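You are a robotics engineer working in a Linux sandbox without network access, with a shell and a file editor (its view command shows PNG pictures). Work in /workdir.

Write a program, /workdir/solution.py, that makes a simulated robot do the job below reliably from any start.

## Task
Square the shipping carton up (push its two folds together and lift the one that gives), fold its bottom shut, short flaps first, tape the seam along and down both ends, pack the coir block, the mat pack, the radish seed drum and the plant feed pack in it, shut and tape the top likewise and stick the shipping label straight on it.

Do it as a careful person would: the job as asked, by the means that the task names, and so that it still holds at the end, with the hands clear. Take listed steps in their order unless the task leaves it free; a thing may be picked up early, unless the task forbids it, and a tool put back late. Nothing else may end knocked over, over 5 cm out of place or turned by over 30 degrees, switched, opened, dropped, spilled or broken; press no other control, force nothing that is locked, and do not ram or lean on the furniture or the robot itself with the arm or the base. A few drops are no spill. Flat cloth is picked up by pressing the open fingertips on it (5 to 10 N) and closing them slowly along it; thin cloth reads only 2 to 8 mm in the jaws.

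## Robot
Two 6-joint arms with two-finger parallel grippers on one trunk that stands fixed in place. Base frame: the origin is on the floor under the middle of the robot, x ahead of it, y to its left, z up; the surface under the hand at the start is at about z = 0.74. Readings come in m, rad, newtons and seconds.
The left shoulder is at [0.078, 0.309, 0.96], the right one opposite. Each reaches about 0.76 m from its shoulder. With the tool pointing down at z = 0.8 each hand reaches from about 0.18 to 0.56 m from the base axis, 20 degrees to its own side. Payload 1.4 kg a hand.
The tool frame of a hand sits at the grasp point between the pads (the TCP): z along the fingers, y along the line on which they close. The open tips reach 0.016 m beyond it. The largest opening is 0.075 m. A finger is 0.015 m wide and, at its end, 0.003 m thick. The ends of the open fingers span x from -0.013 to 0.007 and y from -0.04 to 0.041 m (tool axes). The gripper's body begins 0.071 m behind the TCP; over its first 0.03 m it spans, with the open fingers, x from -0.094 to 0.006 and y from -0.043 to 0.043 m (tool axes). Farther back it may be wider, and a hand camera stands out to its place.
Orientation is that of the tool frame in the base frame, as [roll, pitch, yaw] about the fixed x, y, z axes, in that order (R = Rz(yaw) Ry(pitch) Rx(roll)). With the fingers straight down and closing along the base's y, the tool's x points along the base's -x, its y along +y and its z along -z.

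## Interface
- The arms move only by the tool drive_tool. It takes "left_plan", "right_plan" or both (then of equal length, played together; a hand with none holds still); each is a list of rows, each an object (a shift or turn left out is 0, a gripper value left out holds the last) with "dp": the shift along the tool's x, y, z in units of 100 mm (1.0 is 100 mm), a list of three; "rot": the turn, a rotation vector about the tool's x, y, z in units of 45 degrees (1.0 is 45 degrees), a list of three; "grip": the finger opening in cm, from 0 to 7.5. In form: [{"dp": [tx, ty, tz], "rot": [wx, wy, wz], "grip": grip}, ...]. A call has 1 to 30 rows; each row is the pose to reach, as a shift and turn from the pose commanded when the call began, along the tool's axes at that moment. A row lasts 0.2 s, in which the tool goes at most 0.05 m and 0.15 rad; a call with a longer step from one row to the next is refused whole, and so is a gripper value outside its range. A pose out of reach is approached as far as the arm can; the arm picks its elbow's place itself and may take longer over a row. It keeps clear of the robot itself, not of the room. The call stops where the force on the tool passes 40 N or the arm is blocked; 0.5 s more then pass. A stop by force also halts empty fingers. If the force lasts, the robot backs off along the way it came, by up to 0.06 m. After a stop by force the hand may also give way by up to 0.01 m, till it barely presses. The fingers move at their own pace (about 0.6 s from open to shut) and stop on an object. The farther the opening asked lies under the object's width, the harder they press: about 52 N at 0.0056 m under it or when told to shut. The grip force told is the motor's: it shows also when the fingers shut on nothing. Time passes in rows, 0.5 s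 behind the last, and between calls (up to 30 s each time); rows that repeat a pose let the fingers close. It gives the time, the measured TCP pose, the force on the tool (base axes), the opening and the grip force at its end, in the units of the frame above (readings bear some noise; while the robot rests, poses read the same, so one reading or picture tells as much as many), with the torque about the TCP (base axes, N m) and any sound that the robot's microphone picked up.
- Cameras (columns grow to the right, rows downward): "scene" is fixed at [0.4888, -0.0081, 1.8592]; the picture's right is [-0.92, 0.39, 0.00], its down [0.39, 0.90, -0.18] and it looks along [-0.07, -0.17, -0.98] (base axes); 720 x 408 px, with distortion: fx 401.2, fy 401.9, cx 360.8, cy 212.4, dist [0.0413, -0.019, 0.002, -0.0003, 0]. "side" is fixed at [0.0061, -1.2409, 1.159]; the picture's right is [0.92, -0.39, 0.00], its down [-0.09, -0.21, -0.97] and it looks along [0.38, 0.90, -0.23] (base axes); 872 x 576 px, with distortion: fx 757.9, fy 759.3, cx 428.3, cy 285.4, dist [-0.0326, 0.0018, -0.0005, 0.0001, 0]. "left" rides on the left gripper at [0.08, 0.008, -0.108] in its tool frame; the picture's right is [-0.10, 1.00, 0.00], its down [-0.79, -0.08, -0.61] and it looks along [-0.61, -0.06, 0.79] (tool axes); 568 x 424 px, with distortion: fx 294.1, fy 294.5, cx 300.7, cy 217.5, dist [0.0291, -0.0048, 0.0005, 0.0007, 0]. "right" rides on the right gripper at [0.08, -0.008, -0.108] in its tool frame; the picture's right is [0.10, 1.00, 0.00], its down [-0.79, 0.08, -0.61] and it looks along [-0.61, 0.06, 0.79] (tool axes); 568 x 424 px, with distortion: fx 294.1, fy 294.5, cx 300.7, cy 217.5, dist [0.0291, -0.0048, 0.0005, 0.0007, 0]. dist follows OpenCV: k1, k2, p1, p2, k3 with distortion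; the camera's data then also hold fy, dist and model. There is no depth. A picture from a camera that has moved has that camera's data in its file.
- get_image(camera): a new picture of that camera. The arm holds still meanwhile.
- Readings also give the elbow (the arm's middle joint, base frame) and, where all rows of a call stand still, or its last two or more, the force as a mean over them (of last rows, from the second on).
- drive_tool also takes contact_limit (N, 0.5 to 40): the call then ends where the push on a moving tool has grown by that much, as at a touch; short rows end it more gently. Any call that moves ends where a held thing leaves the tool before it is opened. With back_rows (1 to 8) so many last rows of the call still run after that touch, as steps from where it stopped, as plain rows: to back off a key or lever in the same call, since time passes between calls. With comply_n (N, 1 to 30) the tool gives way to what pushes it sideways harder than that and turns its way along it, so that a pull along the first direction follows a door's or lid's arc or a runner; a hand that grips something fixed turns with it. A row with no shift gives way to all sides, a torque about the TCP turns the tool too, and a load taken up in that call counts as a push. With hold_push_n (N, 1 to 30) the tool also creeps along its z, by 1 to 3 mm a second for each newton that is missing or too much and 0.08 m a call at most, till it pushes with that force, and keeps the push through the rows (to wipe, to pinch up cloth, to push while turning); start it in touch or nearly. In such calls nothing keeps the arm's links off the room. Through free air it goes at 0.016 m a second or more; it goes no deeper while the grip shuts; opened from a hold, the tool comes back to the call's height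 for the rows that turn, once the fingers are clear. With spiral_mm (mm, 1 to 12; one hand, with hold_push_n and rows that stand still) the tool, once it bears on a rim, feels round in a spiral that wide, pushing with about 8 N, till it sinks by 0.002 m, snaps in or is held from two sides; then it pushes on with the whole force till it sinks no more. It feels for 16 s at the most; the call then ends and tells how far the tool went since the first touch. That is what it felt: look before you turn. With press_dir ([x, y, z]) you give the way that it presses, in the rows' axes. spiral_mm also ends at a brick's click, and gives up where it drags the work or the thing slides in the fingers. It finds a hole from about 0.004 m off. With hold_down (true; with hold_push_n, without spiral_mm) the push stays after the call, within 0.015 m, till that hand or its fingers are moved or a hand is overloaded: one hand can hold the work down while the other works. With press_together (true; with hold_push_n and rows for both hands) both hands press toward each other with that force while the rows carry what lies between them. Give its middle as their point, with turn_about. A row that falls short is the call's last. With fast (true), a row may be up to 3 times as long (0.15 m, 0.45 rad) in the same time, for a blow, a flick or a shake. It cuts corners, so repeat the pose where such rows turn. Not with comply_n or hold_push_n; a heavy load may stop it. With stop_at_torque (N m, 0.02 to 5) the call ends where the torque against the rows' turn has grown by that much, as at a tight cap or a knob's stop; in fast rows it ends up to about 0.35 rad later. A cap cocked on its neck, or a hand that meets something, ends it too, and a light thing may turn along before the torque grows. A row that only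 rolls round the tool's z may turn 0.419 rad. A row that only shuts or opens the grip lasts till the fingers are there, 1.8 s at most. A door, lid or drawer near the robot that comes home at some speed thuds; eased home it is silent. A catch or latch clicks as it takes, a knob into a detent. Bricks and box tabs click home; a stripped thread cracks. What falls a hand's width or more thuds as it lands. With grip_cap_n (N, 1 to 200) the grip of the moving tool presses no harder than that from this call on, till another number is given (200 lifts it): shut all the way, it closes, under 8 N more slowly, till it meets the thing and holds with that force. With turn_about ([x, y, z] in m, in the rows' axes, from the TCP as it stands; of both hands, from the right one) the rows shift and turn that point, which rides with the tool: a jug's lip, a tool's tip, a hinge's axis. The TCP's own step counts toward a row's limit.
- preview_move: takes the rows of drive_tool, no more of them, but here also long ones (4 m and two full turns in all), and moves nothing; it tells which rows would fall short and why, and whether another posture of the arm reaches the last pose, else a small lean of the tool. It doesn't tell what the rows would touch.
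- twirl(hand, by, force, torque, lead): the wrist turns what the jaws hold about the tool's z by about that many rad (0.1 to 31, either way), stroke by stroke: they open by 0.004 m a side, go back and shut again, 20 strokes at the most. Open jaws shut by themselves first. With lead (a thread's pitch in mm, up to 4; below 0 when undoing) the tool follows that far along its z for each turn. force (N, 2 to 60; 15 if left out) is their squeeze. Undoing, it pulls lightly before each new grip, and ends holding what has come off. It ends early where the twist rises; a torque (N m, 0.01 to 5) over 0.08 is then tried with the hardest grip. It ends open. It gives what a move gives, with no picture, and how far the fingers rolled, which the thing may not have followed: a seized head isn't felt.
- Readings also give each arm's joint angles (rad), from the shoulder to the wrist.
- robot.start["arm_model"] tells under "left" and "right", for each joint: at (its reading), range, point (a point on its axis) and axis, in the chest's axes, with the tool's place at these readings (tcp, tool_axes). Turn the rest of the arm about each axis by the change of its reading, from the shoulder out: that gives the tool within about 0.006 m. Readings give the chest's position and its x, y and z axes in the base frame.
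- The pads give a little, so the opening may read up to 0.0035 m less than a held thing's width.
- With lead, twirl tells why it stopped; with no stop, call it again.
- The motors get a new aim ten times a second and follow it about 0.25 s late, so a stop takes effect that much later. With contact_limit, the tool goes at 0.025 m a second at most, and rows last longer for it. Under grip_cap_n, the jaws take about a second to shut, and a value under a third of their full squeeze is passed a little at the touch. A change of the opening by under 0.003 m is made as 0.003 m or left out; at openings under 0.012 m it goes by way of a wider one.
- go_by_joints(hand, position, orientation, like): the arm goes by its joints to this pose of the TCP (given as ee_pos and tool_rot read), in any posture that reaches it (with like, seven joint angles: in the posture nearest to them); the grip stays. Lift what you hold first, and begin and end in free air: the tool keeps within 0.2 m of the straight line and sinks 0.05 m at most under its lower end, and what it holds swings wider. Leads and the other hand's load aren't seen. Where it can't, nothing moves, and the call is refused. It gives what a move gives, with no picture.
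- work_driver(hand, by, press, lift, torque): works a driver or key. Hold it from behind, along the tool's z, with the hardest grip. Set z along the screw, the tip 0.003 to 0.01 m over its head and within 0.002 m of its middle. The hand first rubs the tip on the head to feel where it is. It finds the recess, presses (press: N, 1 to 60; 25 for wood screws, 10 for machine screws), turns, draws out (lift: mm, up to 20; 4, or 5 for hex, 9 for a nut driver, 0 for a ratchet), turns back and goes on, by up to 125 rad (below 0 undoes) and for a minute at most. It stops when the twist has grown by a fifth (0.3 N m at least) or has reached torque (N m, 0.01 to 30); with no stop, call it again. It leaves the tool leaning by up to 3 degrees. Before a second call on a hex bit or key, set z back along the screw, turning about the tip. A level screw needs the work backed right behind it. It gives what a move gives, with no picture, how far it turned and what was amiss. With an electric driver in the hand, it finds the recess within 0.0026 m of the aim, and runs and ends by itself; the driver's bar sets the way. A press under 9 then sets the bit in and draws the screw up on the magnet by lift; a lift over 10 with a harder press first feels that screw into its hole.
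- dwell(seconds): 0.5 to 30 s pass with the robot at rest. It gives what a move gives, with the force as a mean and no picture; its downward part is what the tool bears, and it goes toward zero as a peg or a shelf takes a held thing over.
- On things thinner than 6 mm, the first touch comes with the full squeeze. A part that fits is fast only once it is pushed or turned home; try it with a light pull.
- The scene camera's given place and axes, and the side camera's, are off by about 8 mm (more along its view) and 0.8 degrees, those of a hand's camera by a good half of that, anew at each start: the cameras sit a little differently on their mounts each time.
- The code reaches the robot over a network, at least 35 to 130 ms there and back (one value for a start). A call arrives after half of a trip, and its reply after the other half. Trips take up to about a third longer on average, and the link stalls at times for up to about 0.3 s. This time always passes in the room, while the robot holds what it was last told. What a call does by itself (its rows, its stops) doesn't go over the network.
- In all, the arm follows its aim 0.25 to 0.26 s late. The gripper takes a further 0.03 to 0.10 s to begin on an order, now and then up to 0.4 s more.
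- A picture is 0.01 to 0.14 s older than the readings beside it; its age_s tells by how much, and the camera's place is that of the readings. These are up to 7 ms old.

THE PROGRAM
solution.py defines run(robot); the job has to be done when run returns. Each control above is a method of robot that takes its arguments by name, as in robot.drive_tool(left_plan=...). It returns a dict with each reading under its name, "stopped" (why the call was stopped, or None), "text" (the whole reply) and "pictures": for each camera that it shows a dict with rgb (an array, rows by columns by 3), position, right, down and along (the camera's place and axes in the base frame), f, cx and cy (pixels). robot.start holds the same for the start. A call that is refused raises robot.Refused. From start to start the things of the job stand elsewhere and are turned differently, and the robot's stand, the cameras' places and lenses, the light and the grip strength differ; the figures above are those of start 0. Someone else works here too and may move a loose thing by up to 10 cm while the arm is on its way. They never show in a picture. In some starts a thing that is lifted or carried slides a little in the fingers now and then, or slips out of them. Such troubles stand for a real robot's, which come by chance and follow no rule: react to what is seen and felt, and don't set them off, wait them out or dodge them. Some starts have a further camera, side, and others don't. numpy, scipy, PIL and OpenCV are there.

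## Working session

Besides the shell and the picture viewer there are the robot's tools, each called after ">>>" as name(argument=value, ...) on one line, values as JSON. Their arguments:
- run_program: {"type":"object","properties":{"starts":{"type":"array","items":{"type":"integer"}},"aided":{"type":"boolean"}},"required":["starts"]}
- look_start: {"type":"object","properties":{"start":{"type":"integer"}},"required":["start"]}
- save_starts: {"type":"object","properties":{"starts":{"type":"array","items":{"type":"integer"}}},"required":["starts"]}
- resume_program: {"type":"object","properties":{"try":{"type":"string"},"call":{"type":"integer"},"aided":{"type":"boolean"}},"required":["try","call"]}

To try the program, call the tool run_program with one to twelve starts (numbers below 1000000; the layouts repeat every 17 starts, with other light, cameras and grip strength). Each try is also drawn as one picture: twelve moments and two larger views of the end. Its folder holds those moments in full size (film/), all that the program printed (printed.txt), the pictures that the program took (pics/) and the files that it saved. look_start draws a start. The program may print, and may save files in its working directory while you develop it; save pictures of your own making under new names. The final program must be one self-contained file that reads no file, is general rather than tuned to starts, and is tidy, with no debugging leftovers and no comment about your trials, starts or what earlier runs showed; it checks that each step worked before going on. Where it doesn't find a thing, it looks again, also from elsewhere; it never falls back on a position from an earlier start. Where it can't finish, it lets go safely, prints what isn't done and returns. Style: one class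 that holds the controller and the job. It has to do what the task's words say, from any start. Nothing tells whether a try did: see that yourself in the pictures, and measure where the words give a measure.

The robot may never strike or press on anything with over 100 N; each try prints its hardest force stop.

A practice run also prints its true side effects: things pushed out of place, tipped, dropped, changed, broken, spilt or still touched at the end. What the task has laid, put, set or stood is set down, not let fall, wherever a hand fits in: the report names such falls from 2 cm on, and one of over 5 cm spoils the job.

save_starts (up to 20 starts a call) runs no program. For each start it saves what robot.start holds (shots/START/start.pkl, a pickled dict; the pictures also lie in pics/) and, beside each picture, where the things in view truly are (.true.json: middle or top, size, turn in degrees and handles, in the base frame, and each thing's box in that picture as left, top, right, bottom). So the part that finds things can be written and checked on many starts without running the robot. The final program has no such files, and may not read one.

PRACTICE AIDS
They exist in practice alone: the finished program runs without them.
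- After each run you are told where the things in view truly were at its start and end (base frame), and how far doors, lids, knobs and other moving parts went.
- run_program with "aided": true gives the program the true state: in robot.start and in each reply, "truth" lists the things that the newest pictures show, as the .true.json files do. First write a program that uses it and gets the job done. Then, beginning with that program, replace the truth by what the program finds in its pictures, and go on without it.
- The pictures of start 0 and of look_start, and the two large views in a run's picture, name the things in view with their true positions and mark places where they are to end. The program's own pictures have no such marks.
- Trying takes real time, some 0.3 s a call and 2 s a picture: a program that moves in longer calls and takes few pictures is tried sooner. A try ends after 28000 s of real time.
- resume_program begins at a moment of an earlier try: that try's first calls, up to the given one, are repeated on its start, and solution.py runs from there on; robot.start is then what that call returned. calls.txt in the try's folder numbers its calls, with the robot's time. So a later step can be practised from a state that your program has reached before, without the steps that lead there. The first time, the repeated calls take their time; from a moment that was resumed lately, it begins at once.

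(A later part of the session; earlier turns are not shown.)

>>> run_program(starts=[72,73,75,76,77,78,79,80,81,82,84,85], aided=true)

```text
start 72: the program ran to its end; ended at 1520 s after 830 calls; force stops 0; side effects: none; picture: runs/106_start72/film.png
truly, at the start (base frame, m): shipping carton middle [0.447, -0.131, 0.735], turned -108.0 degrees; coir block middle [0.65, 0.048, 0.749], turned 142.0 degrees; shipping carton inside top [0.404, -0.117, 0.812], turned -108.0 degrees; mat pack middle [0.449, 0.062, 0.747], turned 83.0 degrees; radish seed drum middle [0.666, -0.221, 0.755], turned -145.0 degrees; plant feed pack middle [0.347, -0.413, 0.754], turned 28.0 degrees; shipping label middle [0.567, 0.214, 0.808], turned -85.0 degrees; shipping carton back bottom flap middle [0.317, -0.247, 0.744], turned to 0.0 degrees (shut 90.0, open 0.0); shipping carton back wall middle [0.402, -0.274, 0.744], turned to 178.0 degrees (shut 90.0, open 0.0); shipping carton front bottom flap middle [0.362, -0.104, 0.735], turned to 0.0 degrees (shut 90.0, open 0.0); shipping carton left bottom flap middle [0.375, -0.076, 0.741], turned to 0.0 degrees (shut 90.0, open 0.0); shipping carton left wall middle [0.456, -0.102, 0.741], turned to 2.0 degrees (shut 90.0, open 0.0); shipping carton back top flap middle [0.486, -0.3, 0.744], turned to 0.0 degrees (shut 90.0, open 0.0); shipping carton front top flap middle [0.531, -0.157, 0.735], turned to 0.0 degrees (shut 90.0, open 0.0); shipping carton left top flap middle [0.537, -0.128, 0.741], turned to 0.0 degrees (shut 90.0, open 0.0); label feeder middle [0.593, 0.216, 0.771], turned -85.0 degrees
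truly, at the end (base frame, m): shipping carton middle [0.388, -0.104, 0.786], turned 157.0 degrees; shipping label middle [0.431, -0.012, 0.838], turned -114.0 degrees; green tape gun middle [0.44, -0.622, 0.762], turned 7.0 degrees
truly, parts that move: shipping carton back bottom flap turns from 90 (shut) to 0 (open) degrees: 0 at the start, -9.1 to 90.4 on the way, 90 at the end; shipping carton back wall turns from 90 (shut) to 0 (open) degrees: 178 at the start, 45 to 178 on the way, 91.5 at the end; shipping carton front bottom flap turns from 90 (shut) to 0 (open) degrees: 0 at the start, -2.2 to 90.5 on the way, 90 at the end; shipping carton left bottom flap turns from 90 (shut) to 0 (open) degrees: 0 at the start, 0 to 151.1 on the way, 89.8 at the end; shipping carton left wall turns from 90 (shut) to 0 (open) degrees: 2 at the start, 2 to 135 on the way, 88.5 at the end; shipping carton back top flap turns from 90 (shut) to 0 (open) degrees: 0 at the start, -1.5 to 90.4 on the way, 90.3 at the end; shipping carton front top flap turns from 90 (shut) to 0 (open) degrees: 0 at the start, -5.8 to 90.4 on the way, 90.2 at the end; shipping carton left top flap turns from 90 (shut) to 0 (open) degrees: 0 at the start, -1.1 to 140.8 on the way, 90 at the end
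While laying the tape gun ready: a move was cut short: stopped in row 5 (right hand): the held thing left the tool; the commanded pose is now the measured one.
While packing the plant feed pack: the plant feed pack is not in the fingers.
The carton is packed, taped and labelled.

start 73: the program ran to its end; ended at 1335 s after 766 calls; force stops 0; side effects: plant feed pack was let fall 3 cm into its place; picture: runs/106_start73/film.png
truly, at the start (base frame, m): shipping carton middle [0.406, 0.003, 0.751], turned -92.0 degrees; coir block middle [0.597, 0.152, 0.765], turned 82.0 degrees; shipping carton inside top [0.361, 0.005, 0.827], turned -92.0 degrees; mat pack middle [0.628, 0.032, 0.763], turned -19.0 degrees; radish seed drum middle [0.606, -0.323, 0.771], turned 131.0 degrees; plant feed pack middle [0.614, -0.239, 0.77], turned -28.0 degrees; shipping label middle [0.417, 0.313, 0.824], turned -92.0 degrees; shipping carton left bottom flap middle [0.322, 0.037, 0.757], turned to 0.0 degrees (shut 90.0, open 0.0); shipping carton front bottom flap middle [0.317, 0.007, 0.751], turned to 0.0 degrees (shut 90.0, open 0.0); shipping carton left wall middle [0.407, 0.033, 0.757], turned to 2.0 degrees (shut 90.0, open 0.0); label feeder middle [0.443, 0.312, 0.786], turned -92.0 degrees; shipping carton left top flap middle [0.492, 0.03, 0.757], turned to 0.0 degrees (shut 90.0, open 0.0); green tape gun middle [0.447, -0.461, 0.778], turned 2.0 degrees; shipping carton front top flap middle [0.494, 0.0, 0.751], turned to 0.0 degrees (shut 90.0, open 0.0); shipping carton back bottom flap middle [0.311, -0.143, 0.76], turned to 0.0 degrees (shut 90.0, open 0.0); shipping carton back wall middle [0.4, -0.147, 0.76], turned to 178.0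 degrees (shut 90.0, open 0.0)
truly, at the end (base frame, m): shipping carton middle [0.391, -0.104, 0.801], turned 156.0 degrees; shipping label middle [0.436, -0.013, 0.854], turned -115.0 degrees; label feeder middle [0.443, 0.312, 0.786], turned -92.0 degrees
truly, parts that move: shipping carton left bottom flap turns from 90 (shut) to 0 (open) degrees: 0 at the start, 0 to 158.2 on the way, 89.8 at the end; shipping carton front bottom flap turns from 90 (shut) to 0 (open) degrees: 0 at the start, -2.2 to 90.9 on the way, 90 at the end; shipping carton left wall turns from 90 (shut) to 0 (open) degrees: 2 at the start, 2 to 135 on the way, 89.5 at the end; shipping carton left top flap turns from 90 (shut) to 0 (open) degrees: 0 at the start, -1.5 to 140.6 on the way, 90 at the end; shipping carton front top flap turns from 90 (shut) to 0 (open) degrees: 0 at the start, -4.3 to 90.5 on the way, 90.3 at the end; shipping carton back bottom flap turns from 90 (shut) to 0 (open) degrees: 0 at the start, -8.8 to 90.7 on the way, 90.2 at the end; shipping carton back wall turns from 90 (shut) to 0 (open) degrees: 178 at the start, 45 to 178 on the way, 90.5 at the end; shipping carton right bottom flap turns from 90 (shut) to 0 (open) degrees: -0 at the start, -0 to 151.3 on the way, 89.7 at the end
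While squaring the carton: the fingers have missed the fold.
The carton is packed, taped and labelled.

start 75: the program ran to its end; ended at 715 s after 343 calls; force stops 1, the hardest at 123 N; side effects: none; picture: runs/106_start75/film.png
truly, at the start (base frame, m): shipping carton middle [0.336, 0.032, 0.741], turned -75.0 degrees; coir block middle [0.611, 0.342, 0.755], turned 72.0 degrees; shipping carton inside top [0.293, 0.021, 0.818], turned -75.0 degrees; mat pack middle [0.507, 0.211, 0.753], turned -90.0 degrees; radish seed drum middle [0.264, -0.3, 0.761], turned 65.0 degrees; plant feed pack middle [0.509, -0.249, 0.76], turned 119.0 degrees; shipping label middle [0.329, 0.335, 0.814], turned -88.0 degrees; shipping carton back wall middle [0.375, -0.112, 0.75], turned to 178.0 degrees (shut 90.0, open 0.0); shipping carton back bottom flap middle [0.289, -0.136, 0.75], turned to 0.0 degrees (shut 90.0, open 0.0); shipping carton right bottom flap middle [0.301, -0.164, 0.743], turned to -0.0 degrees (shut 90.0, open 0.0); shipping carton right wall middle [0.383, -0.142, 0.743], turned to 2.0 degrees (shut 90.0, open 0.0); shipping carton front bottom flap middle [0.251, 0.009, 0.741], turned to 0.0 degrees (shut 90.0, open 0.0); shipping carton back top flap middle [0.461, -0.089, 0.75], turned to 0.0 degrees (shut 90.0, open 0.0); shipping carton left bottom flap middle [0.246, 0.039, 0.747], turned to 0.0 degrees (shut 90.0, open 0.0); shipping carton left wall middle [0.328, 0.061, 0.747], turned to 2.0 degrees (shut 90.0, open 0.0); shipping carton right top flap middle [0.465, -0.119, 0.743], turned to -0.0 degrees (shut 90.0, open 0.0)
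truly, at the end (base frame, m): coir block middle [0.611, 0.342, 0.755], turned 72.0 degrees; shipping carton inside top [0.293, 0.021, 0.818], turned -75.0 degrees; mat pack middle [0.371, 0.497, 0.753], turned 33.0 degrees; radish seed drum middle [0.294, -0.422, 0.761], turned 23.0 degrees; plant feed pack middle [0.396, -0.35, 0.76], turned 6.0 degrees; shipping label middle [0.329, 0.335, 0.814], turned -88.0 degrees; label feeder middle [0.355, 0.336, 0.777], turned -88.0 degrees
truly, parts that move: shipping carton back wall turns from 90 (shut) to 0 (open) degrees: 178 at the start, 178 to 178 on the way, 178 at the end; shipping carton back bottom flap turns from 90 (shut) to 0 (open) degrees: 0 at the start, 0 to 0 on the way, 0 at the end; shipping carton right bottom flap turns from 90 (shut) to 0 (open) degrees: -0 at the start, -0 to -0 on the way, -0 at the end; shipping carton right wall turns from 90 (shut) to 0 (open) degrees: 2 at the start, 2 to 2 on the way, 2 at the end; shipping carton front bottom flap turns from 90 (shut) to 0 (open) degrees: 0 at the start, 0 to 0 on the way, 0 at the end; shipping carton back top flap turns from 90 (shut) to 0 (open) degrees: 0 at the start, 0 to 0 on the way, 0 at the end; shipping carton left bottom flap turns from 90 (shut) to 0 (open) degrees: 0 at the start, 0 to 0 on the way, 0 at the end; shipping carton left wall turns from 90 (shut) to 0 (open) degrees: 2 at the start, 2 to 2 on the way, 2 at the end
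While laying the tape gun ready: a move was cut short: stopped in row 2 (right hand): the force on the tool passed its limit at 123 N (the readings are from after the stop); the commanded pose is now the measured one.
While laying the tape gun ready: the gun is not in the fingers.
While looking for the gun: the gun is nowhere to be seen.
While looking for the gun: the gun is nowhere to be seen.
While looking for the gun: the gun is nowhere to be seen.
Stopped, because looking for the gun does not work. Not done: the bottom, packing the coir block, packing the mat pack, packing the radish seed drum, packing the plant feed pack, the top, the label.

start 76: the program ran to its end; ended at 1428 s after 770 calls; force stops 0; side effects: none; picture: runs/106_start76/film.png
truly, at the start (base frame, m): coir block middle [0.431, 0.532, 0.762], turned -144.0 degrees; shipping carton inside top [0.253, 0.173, 0.825], turned -21.0 degrees; mat pack middle [0.404, 0.379, 0.76], turned -22.0 degrees; radish seed drum middle [0.364, -0.094, 0.768], turned -155.0 degrees; plant feed pack middle [0.538, 0.053, 0.767], turned -157.0 degrees; shipping label middle [0.134, 0.546, 0.821], turned -23.0 degrees; shipping carton left top flap middle [0.271, 0.304, 0.754], turned to 0.0 degrees (shut 90.0, open 0.0); shipping carton front top flap middle [0.301, 0.297, 0.748], turned to 0.0 degrees (shut 90.0, open 0.0); shipping carton left wall middle [0.241, 0.225, 0.754], turned to 2.0 degrees (shut 90.0, open 0.0); shipping carton back bottom flap middle [0.377, 0.078, 0.757], turned to 0.0 degrees (shut 90.0, open 0.0); shipping carton front bottom flap middle [0.237, 0.131, 0.748], turned to 0.0 degrees (shut 90.0, open 0.0); shipping carton left bottom flap middle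 [0.21, 0.146, 0.754], turned to 0.0 degrees (shut 90.0, open 0.0); shipping carton right bottom flap middle [0.407, 0.071, 0.751], turned to -0.0 degrees (shut 90.0, open 0.0); shipping carton back top flap middle [0.441, 0.244, 0.757], turned to 0.0 degrees (shut 90.0, open 0.0); shipping carton back wall middle [0.409, 0.161, 0.757], turned to 178.0 degrees (shut 90.0, open 0.0); shipping carton right top flap middle [0.467, 0.229, 0.751], turned to -0.0 degrees (shut 90.0, open 0.0)
truly, at the end (base frame, m): shipping carton middle [0.431, 0.107, 0.799], turned -15.0 degrees; shipping label middle [0.425, 0.053, 0.851], turned -104.0 degrees; label feeder middle [0.145, 0.569, 0.784], turned -23.0 degrees
truly, parts that move: shipping carton left top flap turns from 90 (shut) to 0 (open) degrees: 0 at the start, -0.8 to 146 on the way, 90.4 at the end; shipping carton front top flap turns from 90 (shut) to 0 (open) degrees: 0 at the start, -0.8 to 90.4 on the way, 90.3 at the end; shipping carton left wall turns from 90 (shut) to 0 (open) degrees: 2 at the start, 2 to 135 on the way, 89.4 at the end; shipping carton back bottom flap turns from 90 (shut) to 0 (open) degrees: 0 at the start, -8 to 90.8 on the way, 90 at the end; shipping carton front bottom flap turns from 90 (shut) to 0 (open) degrees: 0 at the start, -1.5 to 90.7 on the way, 90.2 at the end; shipping carton left bottom flap turns from 90 (shut) to 0 (open) degrees: 0 at the start, 0 to 154.2 on the way, 90 at the end; shipping carton right bottom flap turns from 90 (shut) to 0 (open) degrees: -0 at the start, -0 to 155.9 on the way, 89.9 at the end; shipping carton back top flap turns from 90 (shut) to 0 (open) degrees: 0 at the start, -5.9 to 90.4 on the way, 90.3 at the end
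The carton is packed, taped and labelled.

start 77: the program ran to its end; ended at 1487 s after 778 calls; force stops 0; side effects: none; picture: runs/106_start77/film.png
truly, at the start (base frame, m): shipping carton middle [0.466, 0.202, 0.739], turned 38.0 degrees; coir block middle [0.592, 0.512, 0.754], turned 117.0 degrees; shipping carton inside top [0.493, 0.167, 0.816], turned 38.0 degrees; mat pack middle [0.354, 0.364, 0.752], turned 120.0 degrees; radish seed drum middle [0.515, -0.126, 0.76], turned -91.0 degrees; plant feed pack middle [0.504, -0.009, 0.759], turned 162.0 degrees; shipping label middle [0.386, 0.53, 0.813], turned -81.0 degrees; shipping carton left top flap middle [0.39, 0.251, 0.746], turned to 0.0 degrees (shut 90.0, open 0.0); shipping carton front top flap middle [0.412, 0.272, 0.739], turned to 0.0 degrees (shut 90.0, open 0.0); label feeder middle [0.411, 0.534, 0.775], turned -81.0 degrees; shipping carton back top flap middle [0.53, 0.364, 0.749], turned to 0.0 degrees (shut 90.0, open 0.0); shipping carton left wall middle [0.442, 0.184, 0.746], turned to 2.0 degrees (shut 90.0, open 0.0); shipping carton right top flap middle [0.557, 0.379, 0.742], turned to -0.0 degrees (shut 90.0, open 0.0); shipping carton back wall middle [0.585, 0.293, 0.749], turned to 178.0 degrees (shut 90.0, open 0.0); shipping carton left bottom flap middle [0.494, 0.116, 0.746], turned to 0.0 degrees (shut 90.0, open 0.0); shipping carton front bottom flap middle [0.52, 0.131, 0.739], turned to 0.0 degrees (shut 90.0, open 0.0)
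truly, at the end (base frame, m): shipping carton middle [0.46, 0.042, 0.79], turned -22.0 degrees; shipping label middle [0.439, -0.01, 0.843], turned -113.0 degrees; label feeder middle [0.411, 0.534, 0.775], turned -81.0 degrees
truly, parts that move: shipping carton left top flap turns from 90 (shut) to 0 (open) degrees: 0 at the start, -2.8 to 146 on the way, 90 at the end; shipping carton front top flap turns from 90 (shut) to 0 (open) degrees: 0 at the start, -1.4 to 90.4 on the way, 90.3 at the end; shipping carton back top flap turns from 90 (shut) to 0 (open) degrees: 0 at the start, -6.7 to 90.4 on the way, 90.3 at the end; shipping carton left wall turns from 90 (shut) to 0 (open) degrees: 2 at the start, 2 to 135 on the way, 91.3 at the end; shipping carton right top flap turns from 90 (shut) to 0 (open) degrees: -0 at the start, -0.6 to 140.8 on the way, 90 at the end; shipping carton back wall turns from 90 (shut) to 0 (open) degrees: 178 at the start, 45 to 178 on the way, 88.7 at the end; shipping carton left bottom flap turns from 90 (shut) to 0 (open) degrees: 0 at the start, 0 to 153 on the way, 89.9 at the end; shipping carton front bottom flap turns from 90 (shut) to 0 (open) degrees: 0 at the start, -2 to 90.4 on the way, 90 at the end
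The carton is packed, taped and labelled.

start 78: the program ran to its end; ended at 1558 s after 823 calls; force stops 0; side effects: none; picture: runs/106_start78/film.png
truly, at the start (base frame, m): shipping carton middle [0.454, 0.058, 0.751], turned -65.0 degrees; coir block middle [0.481, 0.422, 0.765], turned -159.0 degrees; shipping carton inside top [0.414, 0.039, 0.828], turned -65.0 degrees; mat pack middle [0.27, 0.23, 0.763], turned -87.0 degrees; radish seed drum middle [0.658, 0.109, 0.771], turned 174.0 degrees; plant feed pack middle [0.705, -0.201, 0.77], turned -135.0 degrees; shipping label middle [0.261, 0.397, 0.824], turned -84.0 degrees; label feeder middle [0.287, 0.399, 0.787], turned -84.0 degrees; shipping carton left wall middle [0.441, 0.085, 0.758], turned to 2.0 degrees (shut 90.0, open 0.0); shipping carton left bottom flap middle [0.364, 0.049, 0.758], turned to 0.0 degrees (shut 90.0, open 0.0); shipping carton front bottom flap middle [0.373, 0.02, 0.751], turned to 0.0 degrees (shut 90.0, open 0.0); shipping carton left top flap middle [0.518, 0.121, 0.758], turned to 0.0 degrees (shut 90.0, open 0.0); shipping carton front top flap middle [0.535, 0.095, 0.751], turned to 0.0 degrees (shut 90.0, open 0.0); green tape gun middle [0.561, -0.379, 0.778], turned -4.0 degrees; shipping carton right bottom flap middle [0.453, -0.141, 0.754], turned to -0.0 degrees (shut 90.0, open 0.0); shipping carton back bottom flap middle [0.437, -0.115, 0.76], turned to 0.0 degrees (shut 90.0, open 0.0)
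truly, at the end (base frame, m): shipping carton middle [0.387, -0.104, 0.802], turned 158.0 degrees; plant feed pack middle [0.421, -0.303, 0.77], turned -168.0 degrees; shipping label middle [0.424, -0.019, 0.854], turned -112.0 degrees; label feeder middle [0.284, 0.433, 0.787], turned -85.0 degrees
truly, parts that move: shipping carton left wall turns from 90 (shut) to 0 (open) degrees: 2 at the start, 2 to 135 on the way, 91.2 at the end; shipping carton left bottom flap turns from 90 (shut) to 0 (open) degrees: 0 at the start, 0 to 154.6 on the way, 89.7 at the end; shipping carton front bottom flap turns from 90 (shut) to 0 (open) degrees: 0 at the start, -2 to 90.5 on the way, 90 at the end; shipping carton left top flap turns from 90 (shut) to 0 (open) degrees: 0 at the start, -1.1 to 140.7 on the way, 90 at the end; shipping carton front top flap turns from 90 (shut) to 0 (open) degrees: 0 at the start, -6.4 to 90.4 on the way, 90.3 at the end; shipping carton right bottom flap turns from 90 (shut) to 0 (open) degrees: -0 at the start, -0 to 153 on the way, 89.9 at the end; shipping carton back bottom flap turns from 90 (shut) to 0 (open) degrees: 0 at the start, -10 to 90.5 on the way, 90 at the end; shipping carton back wall turns from 90 (shut) to 0 (open) degrees: 178 at the start, 45 to 178 on the way, 88.8 at the end
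While moving the plant feed pack aside: a move was cut short: stopped in row 7 (right hand): the held thing left the tool; the commanded pose is now the measured one.
While laying the tape gun ready: a move was cut short: stopped in row 5 (right hand): the held thing left the tool; the commanded pose is now the measured one.
The carton is packed, taped and labelled.

start 79: the program ran to its end; ended at 1414 s after 776 calls; force stops 0; side effects: none; picture: runs/106_start79/film.png
truly, at the start (base frame, m): shipping carton middle [0.524, -0.202, 0.735], turned -132.0 degrees; coir block middle [0.466, 0.05, 0.749], turned -96.0 degrees; shipping carton inside top [0.491, -0.172, 0.812], turned -132.0 degrees; mat pack middle [0.65, 0.02, 0.747], turned -40.0 degrees; radish seed drum middle [0.59, -0.411, 0.755], turned 154.0 degrees; plant feed pack middle [0.67, -0.48, 0.754], turned 170.0 degrees; shipping label middle [0.692, 0.147, 0.808], turned -76.0 degrees; green tape gun middle [0.412, -0.643, 0.762], turned 14.0 degrees; shipping carton right wall middle [0.403, -0.336, 0.738], turned to 2.0 degrees (shut 90.0, open 0.0); shipping carton right bottom flap middle [0.34, -0.278, 0.738], turned to -0.0 degrees (shut 90.0, open 0.0); shipping carton right top flap middle [0.466, -0.392, 0.738], turned to -0.0 degrees (shut 90.0, open 0.0); shipping carton back wall middle [0.423, -0.313, 0.744], turned to 178.0 degrees (shut 90.0, open 0.0); shipping carton back bottom flap middle [0.357, -0.253, 0.744], turned to 0.0 degrees (shut 90.0, open 0.0); shipping carton back top flap middle [0.489, -0.373, 0.744], turned to 0.0 degrees (shut 90.0, open 0.0)
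truly, at the end (base frame, m): shipping carton middle [0.401, -0.102, 0.786], turned 157.0 degrees; shipping label middle [0.443, -0.014, 0.838], turned -113.0 degrees; green tape gun middle [0.412, -0.64, 0.762], turned 13.0 degrees
truly, parts that move: shipping carton right wall turns from 90 (shut) to 0 (open) degrees: 2 at the start, 2 to 135 on the way, 90.9 at the end; shipping carton right bottom flap turns from 90 (shut) to 0 (open) degrees: -0 at the start, -0 to 151.4 on the way, 89.9 at the end; shipping carton right top flap turns from 90 (shut) to 0 (open) degrees: -0 at the start, -1.7 to 142.1 on the way, 90 at the end; shipping carton back wall turns from 90 (shut) to 0 (open) degrees: 178 at the start, 45 to 178 on the way, 89.1 at the end; shipping carton back bottom flap turns from 90 (shut) to 0 (open) degrees: 0 at the start, -7.2 to 90.5 on the way, 90 at the end; shipping carton back top flap turns from 90 (shut) to 0 (open) degrees: 0 at the start, -1.4 to 90.4 on the way, 90.3 at the end; shipping carton left bottom flap turns from 90 (shut) to 0 (open) degrees: 0 at the start, 0 to 151.5 on the way, 89.8 at the end; shipping carton front bottom flap turns from 90 (shut) to 0 (open) degrees: 0 at the start, -2.3 to 90.5 on the way, 90 at the end
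The carton is packed, taped and labelled.

start 80: the program ran to its end; ended at 1477 s after 799 calls; force stops 0; side effects: none; picture: runs/106_start80/film.png
truly, at the start (base frame, m): shipping carton middle [0.415, -0.01, 0.733], turned -89.0 degrees; coir block middle [0.475, 0.163, 0.747], turned -179.0 degrees; shipping carton inside top [0.371, -0.011, 0.81], turned -89.0 degrees; mat pack middle [0.62, 0.005, 0.745], turned 102.0 degrees; radish seed drum middle [0.506, -0.35, 0.753], turned 34.0 degrees; plant feed pack middle [0.653, -0.276, 0.752], turned 137.0 degrees; shipping label middle [0.408, 0.3, 0.806], turned -89.0 degrees; shipping carton back bottom flap middle [0.33, -0.162, 0.742], turned to 0.0 degrees (shut 90.0, open 0.0); shipping carton right bottom flap middle [0.334, -0.192, 0.735], turned to -0.0 degrees (shut 90.0, open 0.0); shipping carton back wall middle [0.419, -0.16, 0.742], turned to 178.0 degrees (shut 90.0, open 0.0); label feeder middle [0.434, 0.3, 0.769], turned -89.0 degrees; shipping carton front bottom flap middle [0.326, -0.012, 0.733], turned to 0.0 degrees (shut 90.0, open 0.0); shipping carton left bottom flap middle [0.33, 0.018, 0.739], turned to 0.0 degrees (shut 90.0, open 0.0); shipping carton left wall middle [0.415, 0.02, 0.739], turned to 2.0 degrees (shut 90.0, open 0.0); shipping carton back top flap middle [0.507, -0.158, 0.742], turned to 0.0 degrees (shut 90.0, open 0.0); shipping carton front top flap middle [0.504, -0.008, 0.733], turned to 0.0 degrees (shut 90.0, open 0.0)
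truly, at the end (base frame, m): shipping carton middle [0.409, -0.101, 0.783], turned 157.0 degrees; shipping label middle [0.451, -0.012, 0.836], turned -113.0 degrees
truly, parts that move: shipping carton back bottom flap turns from 90 (shut) to 0 (open) degrees: 0 at the start, -6.6 to 90.5 on the way, 90 at the end; shipping carton right bottom flap turns from 90 (shut) to 0 (open) degrees: -0 at the start, -0 to 154.1 on the way, 89.9 at the end; shipping carton back wall turns from 90 (shut) to 0 (open) degrees: 178 at the start, 45 to 178 on the way, 91.3 at the end; shipping carton front bottom flap turns from 90 (shut) to 0 (open) degrees: 0 at the start, -2.2 to 90.7 on the way, 90 at the end; shipping carton left bottom flap turns from 90 (shut) to 0 (open) degrees: 0 at the start, 0 to 151.2 on the way, 89.9 at the end; shipping carton left wall turns from 90 (shut) to 0 (open) degrees: 2 at the start, 2 to 135 on the way, 88.7 at the end; shipping carton back top flap turns from 90 (shut) to 0 (open) degrees: 0 at the start, -1.5 to 90.4 on the way, 90.3 at the end; shipping carton front top flap turns from 90 (shut) to 0 (open) degrees: 0 at the start, -6 to 90.4 on the way, 90.3 at the end
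The carton is packed, taped and labelled.

start 81: the program ran to its end; ended at 1483 s after 774 calls; force stops 0; side effects: none; picture: runs/106_start81/film.png
truly, at the start (base frame, m): shipping carton middle [0.357, 0.069, 0.742], turned -65.0 degrees; coir block middle [0.573, 0.121, 0.756], turned 124.0 degrees; shipping carton inside top [0.317, 0.05, 0.818], turned -65.0 degrees; mat pack middle [0.624, 0.254, 0.754], turned -16.0 degrees; radish seed drum middle [0.411, -0.24, 0.762], turned 164.0 degrees; plant feed pack middle [0.562, -0.191, 0.761], turned -114.0 degrees; shipping label middle [0.405, 0.307, 0.815], turned -102.0 degrees; shipping carton back bottom flap middle [0.341, -0.104, 0.751], turned to 0.0 degrees (shut 90.0, open 0.0); shipping carton front bottom flap middle [0.277, 0.031, 0.742], turned to 0.0 degrees (shut 90.0, open 0.0); shipping carton left bottom flap middle [0.268, 0.06, 0.748], turned to 0.0 degrees (shut 90.0, open 0.0); shipping carton left wall middle [0.344, 0.097, 0.748], turned to 2.0 degrees (shut 90.0, open 0.0); shipping carton right bottom flap middle [0.358, -0.13, 0.744], turned to -0.0 degrees (shut 90.0, open 0.0); shipping carton back wall middle [0.421, -0.066, 0.751], turned to 178.0 degrees (shut 90.0, open 0.0); shipping carton left top flap middle [0.421, 0.133, 0.748], turned to 0.0 degrees (shut 90.0, open 0.0); label feeder middle [0.43, 0.301, 0.777], turned -102.0 degrees; shipping carton right wall middle [0.434, -0.094, 0.744], turned to 2.0 degrees (shut 90.0, open 0.0)
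truly, at the end (base frame, m): shipping carton middle [0.39, -0.099, 0.792], turned 156.0 degrees; shipping label middle [0.432, -0.006, 0.845], turned -114.0 degrees; green tape gun middle [0.373, -0.39, 0.769], turned -9.0 degrees
truly, parts that move: shipping carton back bottom flap turns from 90 (shut) to 0 (open) degrees: 0 at the start, -6.8 to 90.8 on the way, 90.2 at the end; shipping carton front bottom flap turns from 90 (shut) to 0 (open) degrees: 0 at the start, -2 to 90.9 on the way, 90 at the end; shipping carton left bottom flap turns from 90 (shut) to 0 (open) degrees: 0 at the start, 0 to 154 on the way, 89.9 at the end; shipping carton left wall turns from 90 (shut) to 0 (open) degrees: 2 at the start, 2 to 135 on the way, 89.5 at the end; shipping carton right bottom flap turns from 90 (shut) to 0 (open) degrees: -0 at the start, -0 to 155.1 on the way, 89.7 at the end; shipping carton back wall turns from 90 (shut) to 0 (open) degrees: 178 at the start, 45 to 178 on the way, 90.5 at the end; shipping carton left top flap turns from 90 (shut) to 0 (open) degrees: 0 at the start, 0 to 140.7 on the way, 90.1 at the end; shipping carton right wall turns from 90 (shut) to 0 (open) degrees: 2 at the start, 2 to 135 on the way, 89.5 at the end
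While standing the carton bottom up at -90 degrees: the carton has moved.
The carton is packed, taped and labelled.

start 82: the program ran to its end; ended at 1407 s after 757 calls; force stops 0; side effects: none; picture: runs/106_start82/film.png
truly, at the start (base frame, m): shipping carton middle [0.437, -0.041, 0.739], turned -87.0 degrees; coir block middle [0.507, 0.211, 0.753], turned -125.0 degrees; shipping carton inside top [0.392, -0.043, 0.816], turned -87.0 degrees; mat pack middle [0.327, 0.182, 0.751], turned 13.0 degrees; radish seed drum middle [0.554, -0.322, 0.759], turned -87.0 degrees; plant feed pack middle [0.271, -0.253, 0.758], turned -43.0 degrees; shipping label middle [0.404, 0.372, 0.812], turned -101.0 degrees; shipping carton back bottom flap middle [0.355, -0.195, 0.748], turned to 0.0 degrees (shut 90.0, open 0.0); shipping carton front bottom flap middle [0.348, -0.045, 0.739], turned to 0.0 degrees (shut 90.0, open 0.0); shipping carton left bottom flap middle [0.35, -0.015, 0.745], turned to 0.0 degrees (shut 90.0, open 0.0); shipping carton back wall middle [0.443, -0.191, 0.748], turned to 178.0 degrees (shut 90.0, open 0.0); shipping carton left wall middle [0.435, -0.011, 0.745], turned to 2.0 degrees (shut 90.0, open 0.0); shipping carton back top flap middle [0.532, -0.187, 0.748], turned to 0.0 degrees (shut 90.0, open 0.0); shipping carton front top flap middle [0.525, -0.037, 0.739], turned to 0.0 degrees (shut 90.0, open 0.0); shipping carton left top flap middle [0.52, -0.007, 0.745], turned to 0.0 degrees (shut 90.0, open 0.0); label feeder middle [0.43, 0.367, 0.775], turned -101.0 degrees
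truly, at the end (base frame, m): shipping carton middle [0.388, -0.103, 0.789], turned 156.0 degrees; shipping label middle [0.428, -0.018, 0.842], turned -114.0 degrees; green tape gun middle [0.364, -0.476, 0.766], turned 12.0 degrees; label feeder middle [0.43, 0.367, 0.775], turned -101.0 degrees
truly, parts that move: shipping carton back bottom flap turns from 90 (shut) to 0 (open) degrees: 0 at the start, -9.8 to 90.5 on the way, 90 at the end; shipping carton front bottom flap turns from 90 (shut) to 0 (open) degrees: 0 at the start, -2.3 to 90.6 on the way, 90 at the end; shipping carton left bottom flap turns from 90 (shut) to 0 (open) degrees: 0 at the start, 0 to 154 on the way, 89.8 at the end; shipping carton back wall turns from 90 (shut) to 0 (open) degrees: 178 at the start, 45 to 178 on the way, 88.7 at the end; shipping carton left wall turns from 90 (shut) to 0 (open) degrees: 2 at the start, 2 to 135 on the way, 91.2 at the end; shipping carton back top flap turns from 90 (shut) to 0 (open) degrees: 0 at the start, -1.4 to 90.4 on the way, 90.3 at the end; shipping carton front top flap turns from 90 (shut) to 0 (open) degrees: 0 at the start, -5.3 to 90.4 on the way, 90.2 at the end; shipping carton left top flap turns from 90 (shut) to 0 (open) degrees: 0 at the start, -0.4 to 140.8 on the way, 90 at the end
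The carton is packed, taped and labelled.

start 84: the program ran to its end; ended at 1436 s after 775 calls; force stops 0; side effects: none; picture: runs/106_start84/film.png
truly, at the start (base frame, m): shipping carton middle [0.373, 0.052, 0.743], turned -93.0 degrees; coir block middle [0.603, 0.196, 0.757], turned -59.0 degrees; shipping carton inside top [0.329, 0.055, 0.82], turned -93.0 degrees; mat pack middle [0.315, 0.254, 0.755], turned -161.0 degrees; radish seed drum middle [0.562, 0.098, 0.763], turned 90.0 degrees; plant feed pack middle [0.514, -0.251, 0.762], turned 127.0 degrees; shipping label middle [0.488, 0.332, 0.817], turned -91.0 degrees; shipping carton back bottom flap middle [0.277, -0.093, 0.752], turned to 0.0 degrees (shut 90.0, open 0.0); shipping carton right bottom flap middle [0.279, -0.123, 0.746], turned to -0.0 degrees (shut 90.0, open 0.0); shipping carton back wall middle [0.365, -0.097, 0.752], turned to 178.0 degrees (shut 90.0, open 0.0); shipping carton front bottom flap middle [0.285, 0.057, 0.743], turned to 0.0 degrees (shut 90.0, open 0.0); label feeder middle [0.514, 0.332, 0.779], turned -91.0 degrees; shipping carton left bottom flap middle [0.29, 0.087, 0.75], turned to 0.0 degrees (shut 90.0, open 0.0); shipping carton left wall middle [0.375, 0.082, 0.75], turned to 2.0 degrees (shut 90.0, open 0.0); shipping carton back top flap middle [0.454, -0.102, 0.752], turned to 0.0 degrees (shut 90.0, open 0.0); shipping carton left top flap middle [0.46, 0.078, 0.75], turned to 0.0 degrees (shut 90.0, open 0.0)
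truly, at the end (base frame, m): shipping carton middle [0.391, -0.105, 0.794], turned 156.0 degrees; shipping label middle [0.433, -0.013, 0.846], turned -113.0 degrees
truly, parts that move: shipping carton back bottom flap turns from 90 (shut) to 0 (open) degrees: 0 at the start, -10.1 to 90.6 on the way, 90 at the end; shipping carton right bottom flap turns from 90 (shut) to 0 (open) degrees: -0 at the start, -0 to 153.9 on the way, 89.7 at the end; shipping carton back wall turns from 90 (shut) to 0 (open) degrees: 178 at the start, 45 to 178 on the way, 90.8 at the end; shipping carton front bottom flap turns from 90 (shut) to 0 (open) degrees: 0 at the start, -2.1 to 90.6 on the way, 90 at the end; shipping carton left bottom flap turns from 90 (shut) to 0 (open) degrees: 0 at the start, 0 to 150.9 on the way, 89.9 at the end; shipping carton left wall turns from 90 (shut) to 0 (open) degrees: 2 at the start, 2 to 135 on the way, 89.2 at the end; shipping carton back top flap turns from 90 (shut) to 0 (open) degrees: 0 at the start, -1.4 to 90.4 on the way, 90.3 at the end; shipping carton left top flap turns from 90 (shut) to 0 (open) degrees: 0 at the start, -0.4 to 140.7 on the way, 90.1 at the end
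The carton is packed, taped and labelled.

start 85: the program ran to its end; ended at 1529 s after 802 calls; force stops 0; side effects: none; picture: runs/106_start85/film.png
truly, at the start (base frame, m): coir block middle [0.435, 0.126, 0.758], turned -72.0 degrees; shipping carton inside top [0.373, -0.069, 0.82], turned -89.0 degrees; mat pack middle [0.63, 0.001, 0.756], turned -98.0 degrees; radish seed drum middle [0.63, -0.273, 0.764], turned -25.0 degrees; plant feed pack middle [0.45, -0.371, 0.763], turned -70.0 degrees; shipping label middle [0.535, 0.134, 0.817], turned -81.0 degrees; shipping carton back bottom flap middle [0.332, -0.22, 0.753], turned to 0.0 degrees (shut 90.0, open 0.0); shipping carton right bottom flap middle [0.337, -0.25, 0.746], turned to -0.0 degrees (shut 90.0, open 0.0); shipping carton back wall middle [0.421, -0.218, 0.753], turned to 178.0 degrees (shut 90.0, open 0.0); shipping carton right wall middle [0.422, -0.248, 0.746], turned to 2.0 degrees (shut 90.0, open 0.0); shipping carton front bottom flap middle [0.328, -0.07, 0.743], turned to 0.0 degrees (shut 90.0, open 0.0); shipping carton left bottom flap middle [0.332, -0.04, 0.75], turned to 0.0 degrees (shut 90.0, open 0.0); shipping carton back top flap middle [0.51, -0.216, 0.753], turned to 0.0 degrees (shut 90.0, open 0.0); shipping carton left wall middle [0.416, -0.038, 0.75], turned to 2.0 degrees (shut 90.0, open 0.0); shipping carton right top flap middle [0.507, -0.246, 0.746], turned to -0.0 degrees (shut 90.0, open 0.0); shipping carton front top flap middle [0.506, -0.066, 0.743], turned to 0.0 degrees (shut 90.0, open 0.0)
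truly, at the end (base frame, m): shipping carton middle [0.397, -0.133, 0.794], turned 158.0 degrees; shipping label middle [0.437, -0.05, 0.847], turned -111.0 degrees
truly, parts that move: shipping carton back bottom flap turns from 90 (shut) to 0 (open) degrees: 0 at the start, -7.9 to 90.6 on the way, 90.2 at the end; shipping carton right bottom flap turns from 90 (shut) to 0 (open) degrees: -0 at the start, -0 to 155.8 on the way, 89.9 at the end; shipping carton back wall turns from 90 (shut) to 0 (open) degrees: 178 at the start, 45 to 178 on the way, 91.5 at the end; shipping carton right wall turns from 90 (shut) to 0 (open) degrees: 2 at the start, 2 to 135 on the way, 88.5 at the end; shipping carton front bottom flap turns from 90 (shut) to 0 (open) degrees: 0 at the start, -2.4 to 90.6 on the way, 90 at the end; shipping carton left bottom flap turns from 90 (shut) to 0 (open) degrees: 0 at the start, 0 to 157.6 on the way, 89.9 at the end; shipping carton back top flap turns from 90 (shut) to 0 (open) degrees: 0 at the start, -1.4 to 90.4 on the way, 90.3 at the end; shipping carton left wall turns from 90 (shut) to 0 (open) degrees: 2 at the start, 2 to 135 on the way, 88.5 at the end
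While packing the radish seed drum: the right hand cannot reach that far.
The carton is packed, taped and labelled.
```

```bash
cd /workdir; grep -l BUG runs/106*/log.txt; grep -E "spot gun|^>>|TROUBLE" runs/106_start75/log.txt | cut -c1-70 | tr -s ' ' | head -24; ./Q 106_start75 "laying the tape" | head -24
```

```text
 spot gun 0.88/1.0 at 405,-535 21
 spot gun 0.91/1.0 err 9,17,1 -5
>> moving the plant feed pack aside
 spot gun 0.50/0.2 NO err 104,17,1 176
 spot gun 0.50/0.2 NO err 104,17,1 176
>> moving the mat pack aside
 spot gun 0.50/0.2 NO err 97,4,1 -175
 spot gun 0.50/0.2 NO err 97,4,1 -175
>> moving the radish seed drum aside
 spot gun 0.50/0.2 NO err 98,3,1 -176
 spot gun 0.50/0.2 NO err 98,3,1 -176
>> laying the tape gun ready
 spot gun 0.76/1.0 err 8,17,1 -6
TROUBLE a move was cut short: stopped in row 2 (right hand): the force
 spot gun 0.51/0.2 NO err 103,26,1 155
 spot gun 0.51/0.2 NO err 103,26,1 155
>> laying the tape gun ready
 spot gun 0.75/1.0 err 7,17,1 -5
TROUBLE the gun is not in the fingers shift_gun:1668 take_gun:1610 gra
 spot gun 0.54/0.3 NO err 97,6,1 -177
 spot gun 0.54/0.3 NO err 97,6,1 -177
 spot gun 0.54/0.3 NO err 97,8,1 -175
 spot gun 0.49/0.7 NO err 179,8,1 170
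 spot gun 0.49/0.2 NO err 108,-16,1 -137
>> laying the tape gun ready
   shift gun True [.56,-.42,.769] 50.0 [.342,.0,-.94] 0 .16 .251 .024
143 R 417,-507,829 e-1,1,0 r1 F-6,6,1 g60
   confirm None
147 R 426,-520,796 e10,-12,27 r4 F-2,0,15 g59
148 R 431,-522,760 e0,0,0 r0 F-1,-1,3 g60
    ! stopped : stopped in row 2 (right hand): the force on the tool passed its limit at 123 N 
TROUBLE a move was cut short: stopped in row 2 (right hand): the force on the tool passed its limit at 123 N 
149 L 283,95,912 e2,-1,1 r1 F4,-1,0 g0 R 431,-522,760 e0,0,0 r0 F-1,-1,4 g60
150 L 283,95,912 e2,-1,1 r1 F4,-1,-1 g15
151 L 277,100,993 e-4,3,-3 r0 F0,-1,-4 g15
153 L 276,100,994 e-1,1,0 r0 F6,-4,3 g15 R 431,-522,760 e0,0,0 r0 F-2,0,3 g60
154 R 431,-522,760 e0,0,0 r0 F-1,0,3 g60
155 R 428,-520,792 e-3,2,-8 r1 F-1,0,-4 g60
156 L 320,388,1022 e0,-1,0 r1 F4,1,4 g15
157 R 315,-393,1028 e0,1,3 r1 F3,-3,2 g60
158 L 272,102,914 e1,1,-4 r1 F0,2,3 g0
159 R 277,-199,909 e-3,0,-3 r1 F1,-1,3 g0
   carton .89/416 at 354,-39,746 y-75 w1 0,0,0,0 0,0,0,0 err -1,1,0 max 2
== 165 laying the tape gun ready
   squaring [.43,-.08,.746] -80.0 .517 .554 .22 .011 .062 {'g': 'l carry_carton:1435','a': 'r lay_out:1313','r': 'l carry_carton:1437','c': (.056,1,'430,-80,746')}
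   park True True [.56,-.42,.769] 50.0 .018 6.923 .091 .052
   park False True [.46,-.44,.769] 10.0 .027 9.751 1.005 .053
>> laying the tape gun ready
```

```bash
cd /workdir; grep -E "spot plan|confirm plan|^>>|TROUBLE" runs/106_start78/log.txt | cut -c1-60 | tr -s ' ' | sed 's/spot plan//' | tr '\n' ';' | cut -c1-3500
```

```text
  0.85/1.0 err -9,-16,-9 -3;  0.85/1.0 err -4,-1,4 -4;>> moving the mat pack aside;  0.85/1.0 err -3,0,4 -3;>> moving the radish seed drum aside;  0.85/1.0 err -4,-1,4 -3;>> moving the plant feed pack aside; confirm plan 1.00/1.0 err -5,0,5 -1;TROUBLE a move was cut short: stopped in row 7 (right hand):;>> laying the tape gun ready;TROUBLE a move was cut short: stopped in row 5 (right hand):;>> laying the tape gun ready;>> sliding the carton;>> squaring the carton;>> standing the carton bottom up at -90 degrees;>> standing the carton bottom up at -90 degrees;>> folding the bottom's short flaps;>> standing the carton bottom up at -24 degrees;>> folding the bottom's long flaps;>> taping the bottom;>> tipping the carton onto its end;>> tipping the carton onto its bottom;>> standing the carton top up at -90 degrees;>> packing the mat pack;>> packing the coir block;>> packing the radish seed drum;>> folding the top's short flaps;>> standing the carton top up at -24 degrees;>> folding the top's long flaps;>> taping the top;>> putting the tape gun back;>> sticking the label on;>> sticking the label on;
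```

View /workdir/runs/106_start75/film.png

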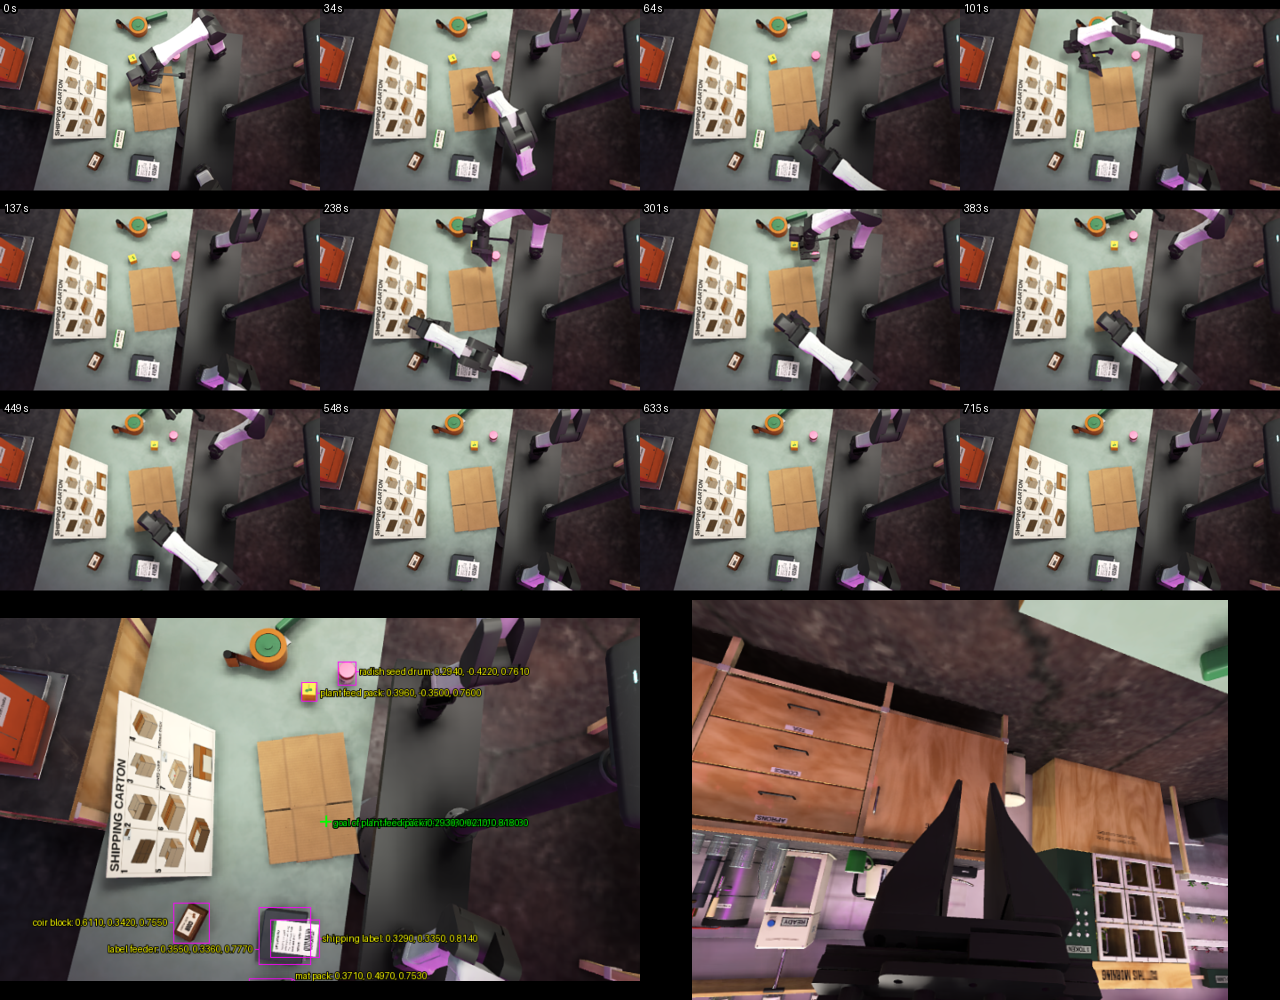

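```bash
cd /workdir; ./Q 106_start78 "moving the plant" | head -30; grep "spot gun" runs/106_start75/log.txt | tail -42 | cut -c10-40 | tr -s ' ' | tr '\n' ';' | cut -c1-600; export OMP_NUM_THREADS=1; python3 - <<'E' 2>&1 | tail -12 | cut -c1-200
from off import *
fs=[f for f in views('106_start75','right') if int(f.split('view')[1][:4]) in range(143,147) or int(f.split('view')[1][:4]) in range(188,200)][:3]; print(fs)
ims=[]
for f in fs:
    s,v=load(f); g=colour_map(v,'green'); o=colour_map(v,'orange'); t=colour_map(v,'table')
    ims+=[masked(v),(np.dstack([o,g,t*.5])*255).astype(np.uint8)]
mont(ims,2,500)
E
```

```text
>> moving the plant feed pack aside
   relocate right [.45,-.3,.753] 3.106 2.276 .028
122 R 672,-207,842 e-2,4,3 r0 F-12,-2,2 g75
   confirm plan 1.00/1.0 err -5,0,5 -1
126 R 705,-195,797 e0,2,3 r0 F-15,-4,3 g75
127 R 705,-199,793 e1,-1,0 r0 F-16,-1,1 g75
128 R 706,-199,794 e1,-1,0 r0 F-13,-2,2 g48
129 R 699,-199,834 e-6,-2,-20 r2 F14,2,-2 g48 [-4,0,-7 t0]
130 R 441,-300,837 e-6,0,-6 r2 F8,0,-3 g48 [-2,0,-4 t1]
131 R 443,-301,789 e0,0,0 r0 F-1,1,1 g40 [-9,-1,-1 t0]
    ! stopped : stopped in row 7 (right hand): the held thing left the tool; the commanded pose is now the measured one
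TROUBLE a move was cut short: stopped in row 7 (right hand): the held thing left the tool; the commanded pose is now the measured one relocate:1957 put_down:1859 move:696
132 R 443,-301,789 e0,0,0 r0 F0,0,1 g40 [-9,-1,-1 t0]
133 R 442,-301,827 e-2,0,-2 r0 F0,1,-6 g40 [-9,-1,-1 t0]
134 R 705,-201,839 e-1,-2,-5 r1 F-13,-1,1 g40 [-13,-2,-2 t9]
135 R 706,-202,841 e0,-1,2 r0 F-13,-1,1 g40 [-13,-2,-1 t9]
136 R 701,-202,866 e-4,-1,-12 r2 F2,1,-2 g40 [-14,-1,-4 t7]
137 R 703,-200,840 e-3,-1,-4 r1 F-5,0,2 g40 [-13,-2,-2 t9]
138 R 700,-199,835 e-3,1,-5 r1 F7,0,-1 g40 [-13,-1,-3 t8]
139 R 698,-200,864 e-5,1,-15 r2 F-1,0,-5 g40 [-14,-2,-4 t7]
140 R 702,-199,837 e-4,1,-7 r1 F3,-1,3 g40 [-13,-2,-1 t9]
141 R 413,-164,921 e-3,-2,-5 r1 F9,1,-1 g40 [-5,-5,1 t61]
143 L 411,149,922 e-1,2,-3 r0 F8,0,-1 g0
   carton .94/419 at 487,-9,759 y-65 w2 0,0,0,0 0,0,0,0 err 1,1,3 max 4
== 149 moving the plant feed pack aside
   squaring [.46,-.0,.759] -80.0 .392 .196 .239 .033 .074 {'r': 'r carry_carton:1442','g': 'r carry_carton:1435','a': 'lr lay_out:1316','c': (.075,1,'480,-7,759')}
   park True True [.52,-.48,.782] 60.0 .031 4.018 .413 .052
>> laying the tape gun ready
   shift gun True [.52,-.48,.782] 60.0 [.174,.0,-.985] 0 .04 .373 .013
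150 R 489,-390,842 e1,-2,0 r0 F-10,2,0 g61 [-18,87,-80 t0]
un 0.75/1.0 err 7,17,1 -5;un 0.54/0.3 NO err 97,6,1 -177;un 0.54/0.3 NO err 97,6,1 -177;un 0.54/0.3 NO err 97,8,1 -175;un 0.49/0.7 NO err 179,8,1 170;un 0.49/0.2 NO err 108,-16,1 -1;un 0.56/1.0 NO err 164,-93,1 93;un 0.57/1.0 NO err 164,-93,1 93;un 0.57/1.0 NO err 167,-93,1 95;un 0.57/1.0 NO err 167,-93,1 95;un 0.57/1.0 NO err 167,-93,1 95;un 0.57/1.0 NO err 164,-93,1 93;un 0.52/1.0 NO err 183,-87,1 10;un 0.52/1.0 NO err 183,-87,1 10;un 0.52/1.0 NO err 183,-87,1 10;un 0.52/1.0 NO err 183,-87,1 10;un 0.54/0.3 NO err 97,8,1 -175;un 0.49/0.2 NO err 107,-20,1 -1;un 0.53/1.0 NO err 192,-86,1 10;un 
['runs/106_start75/view0145_right.pk', 'runs/106_start75/view0194_right.pk', 'runs/106_start75/view0197_right.pk']
```

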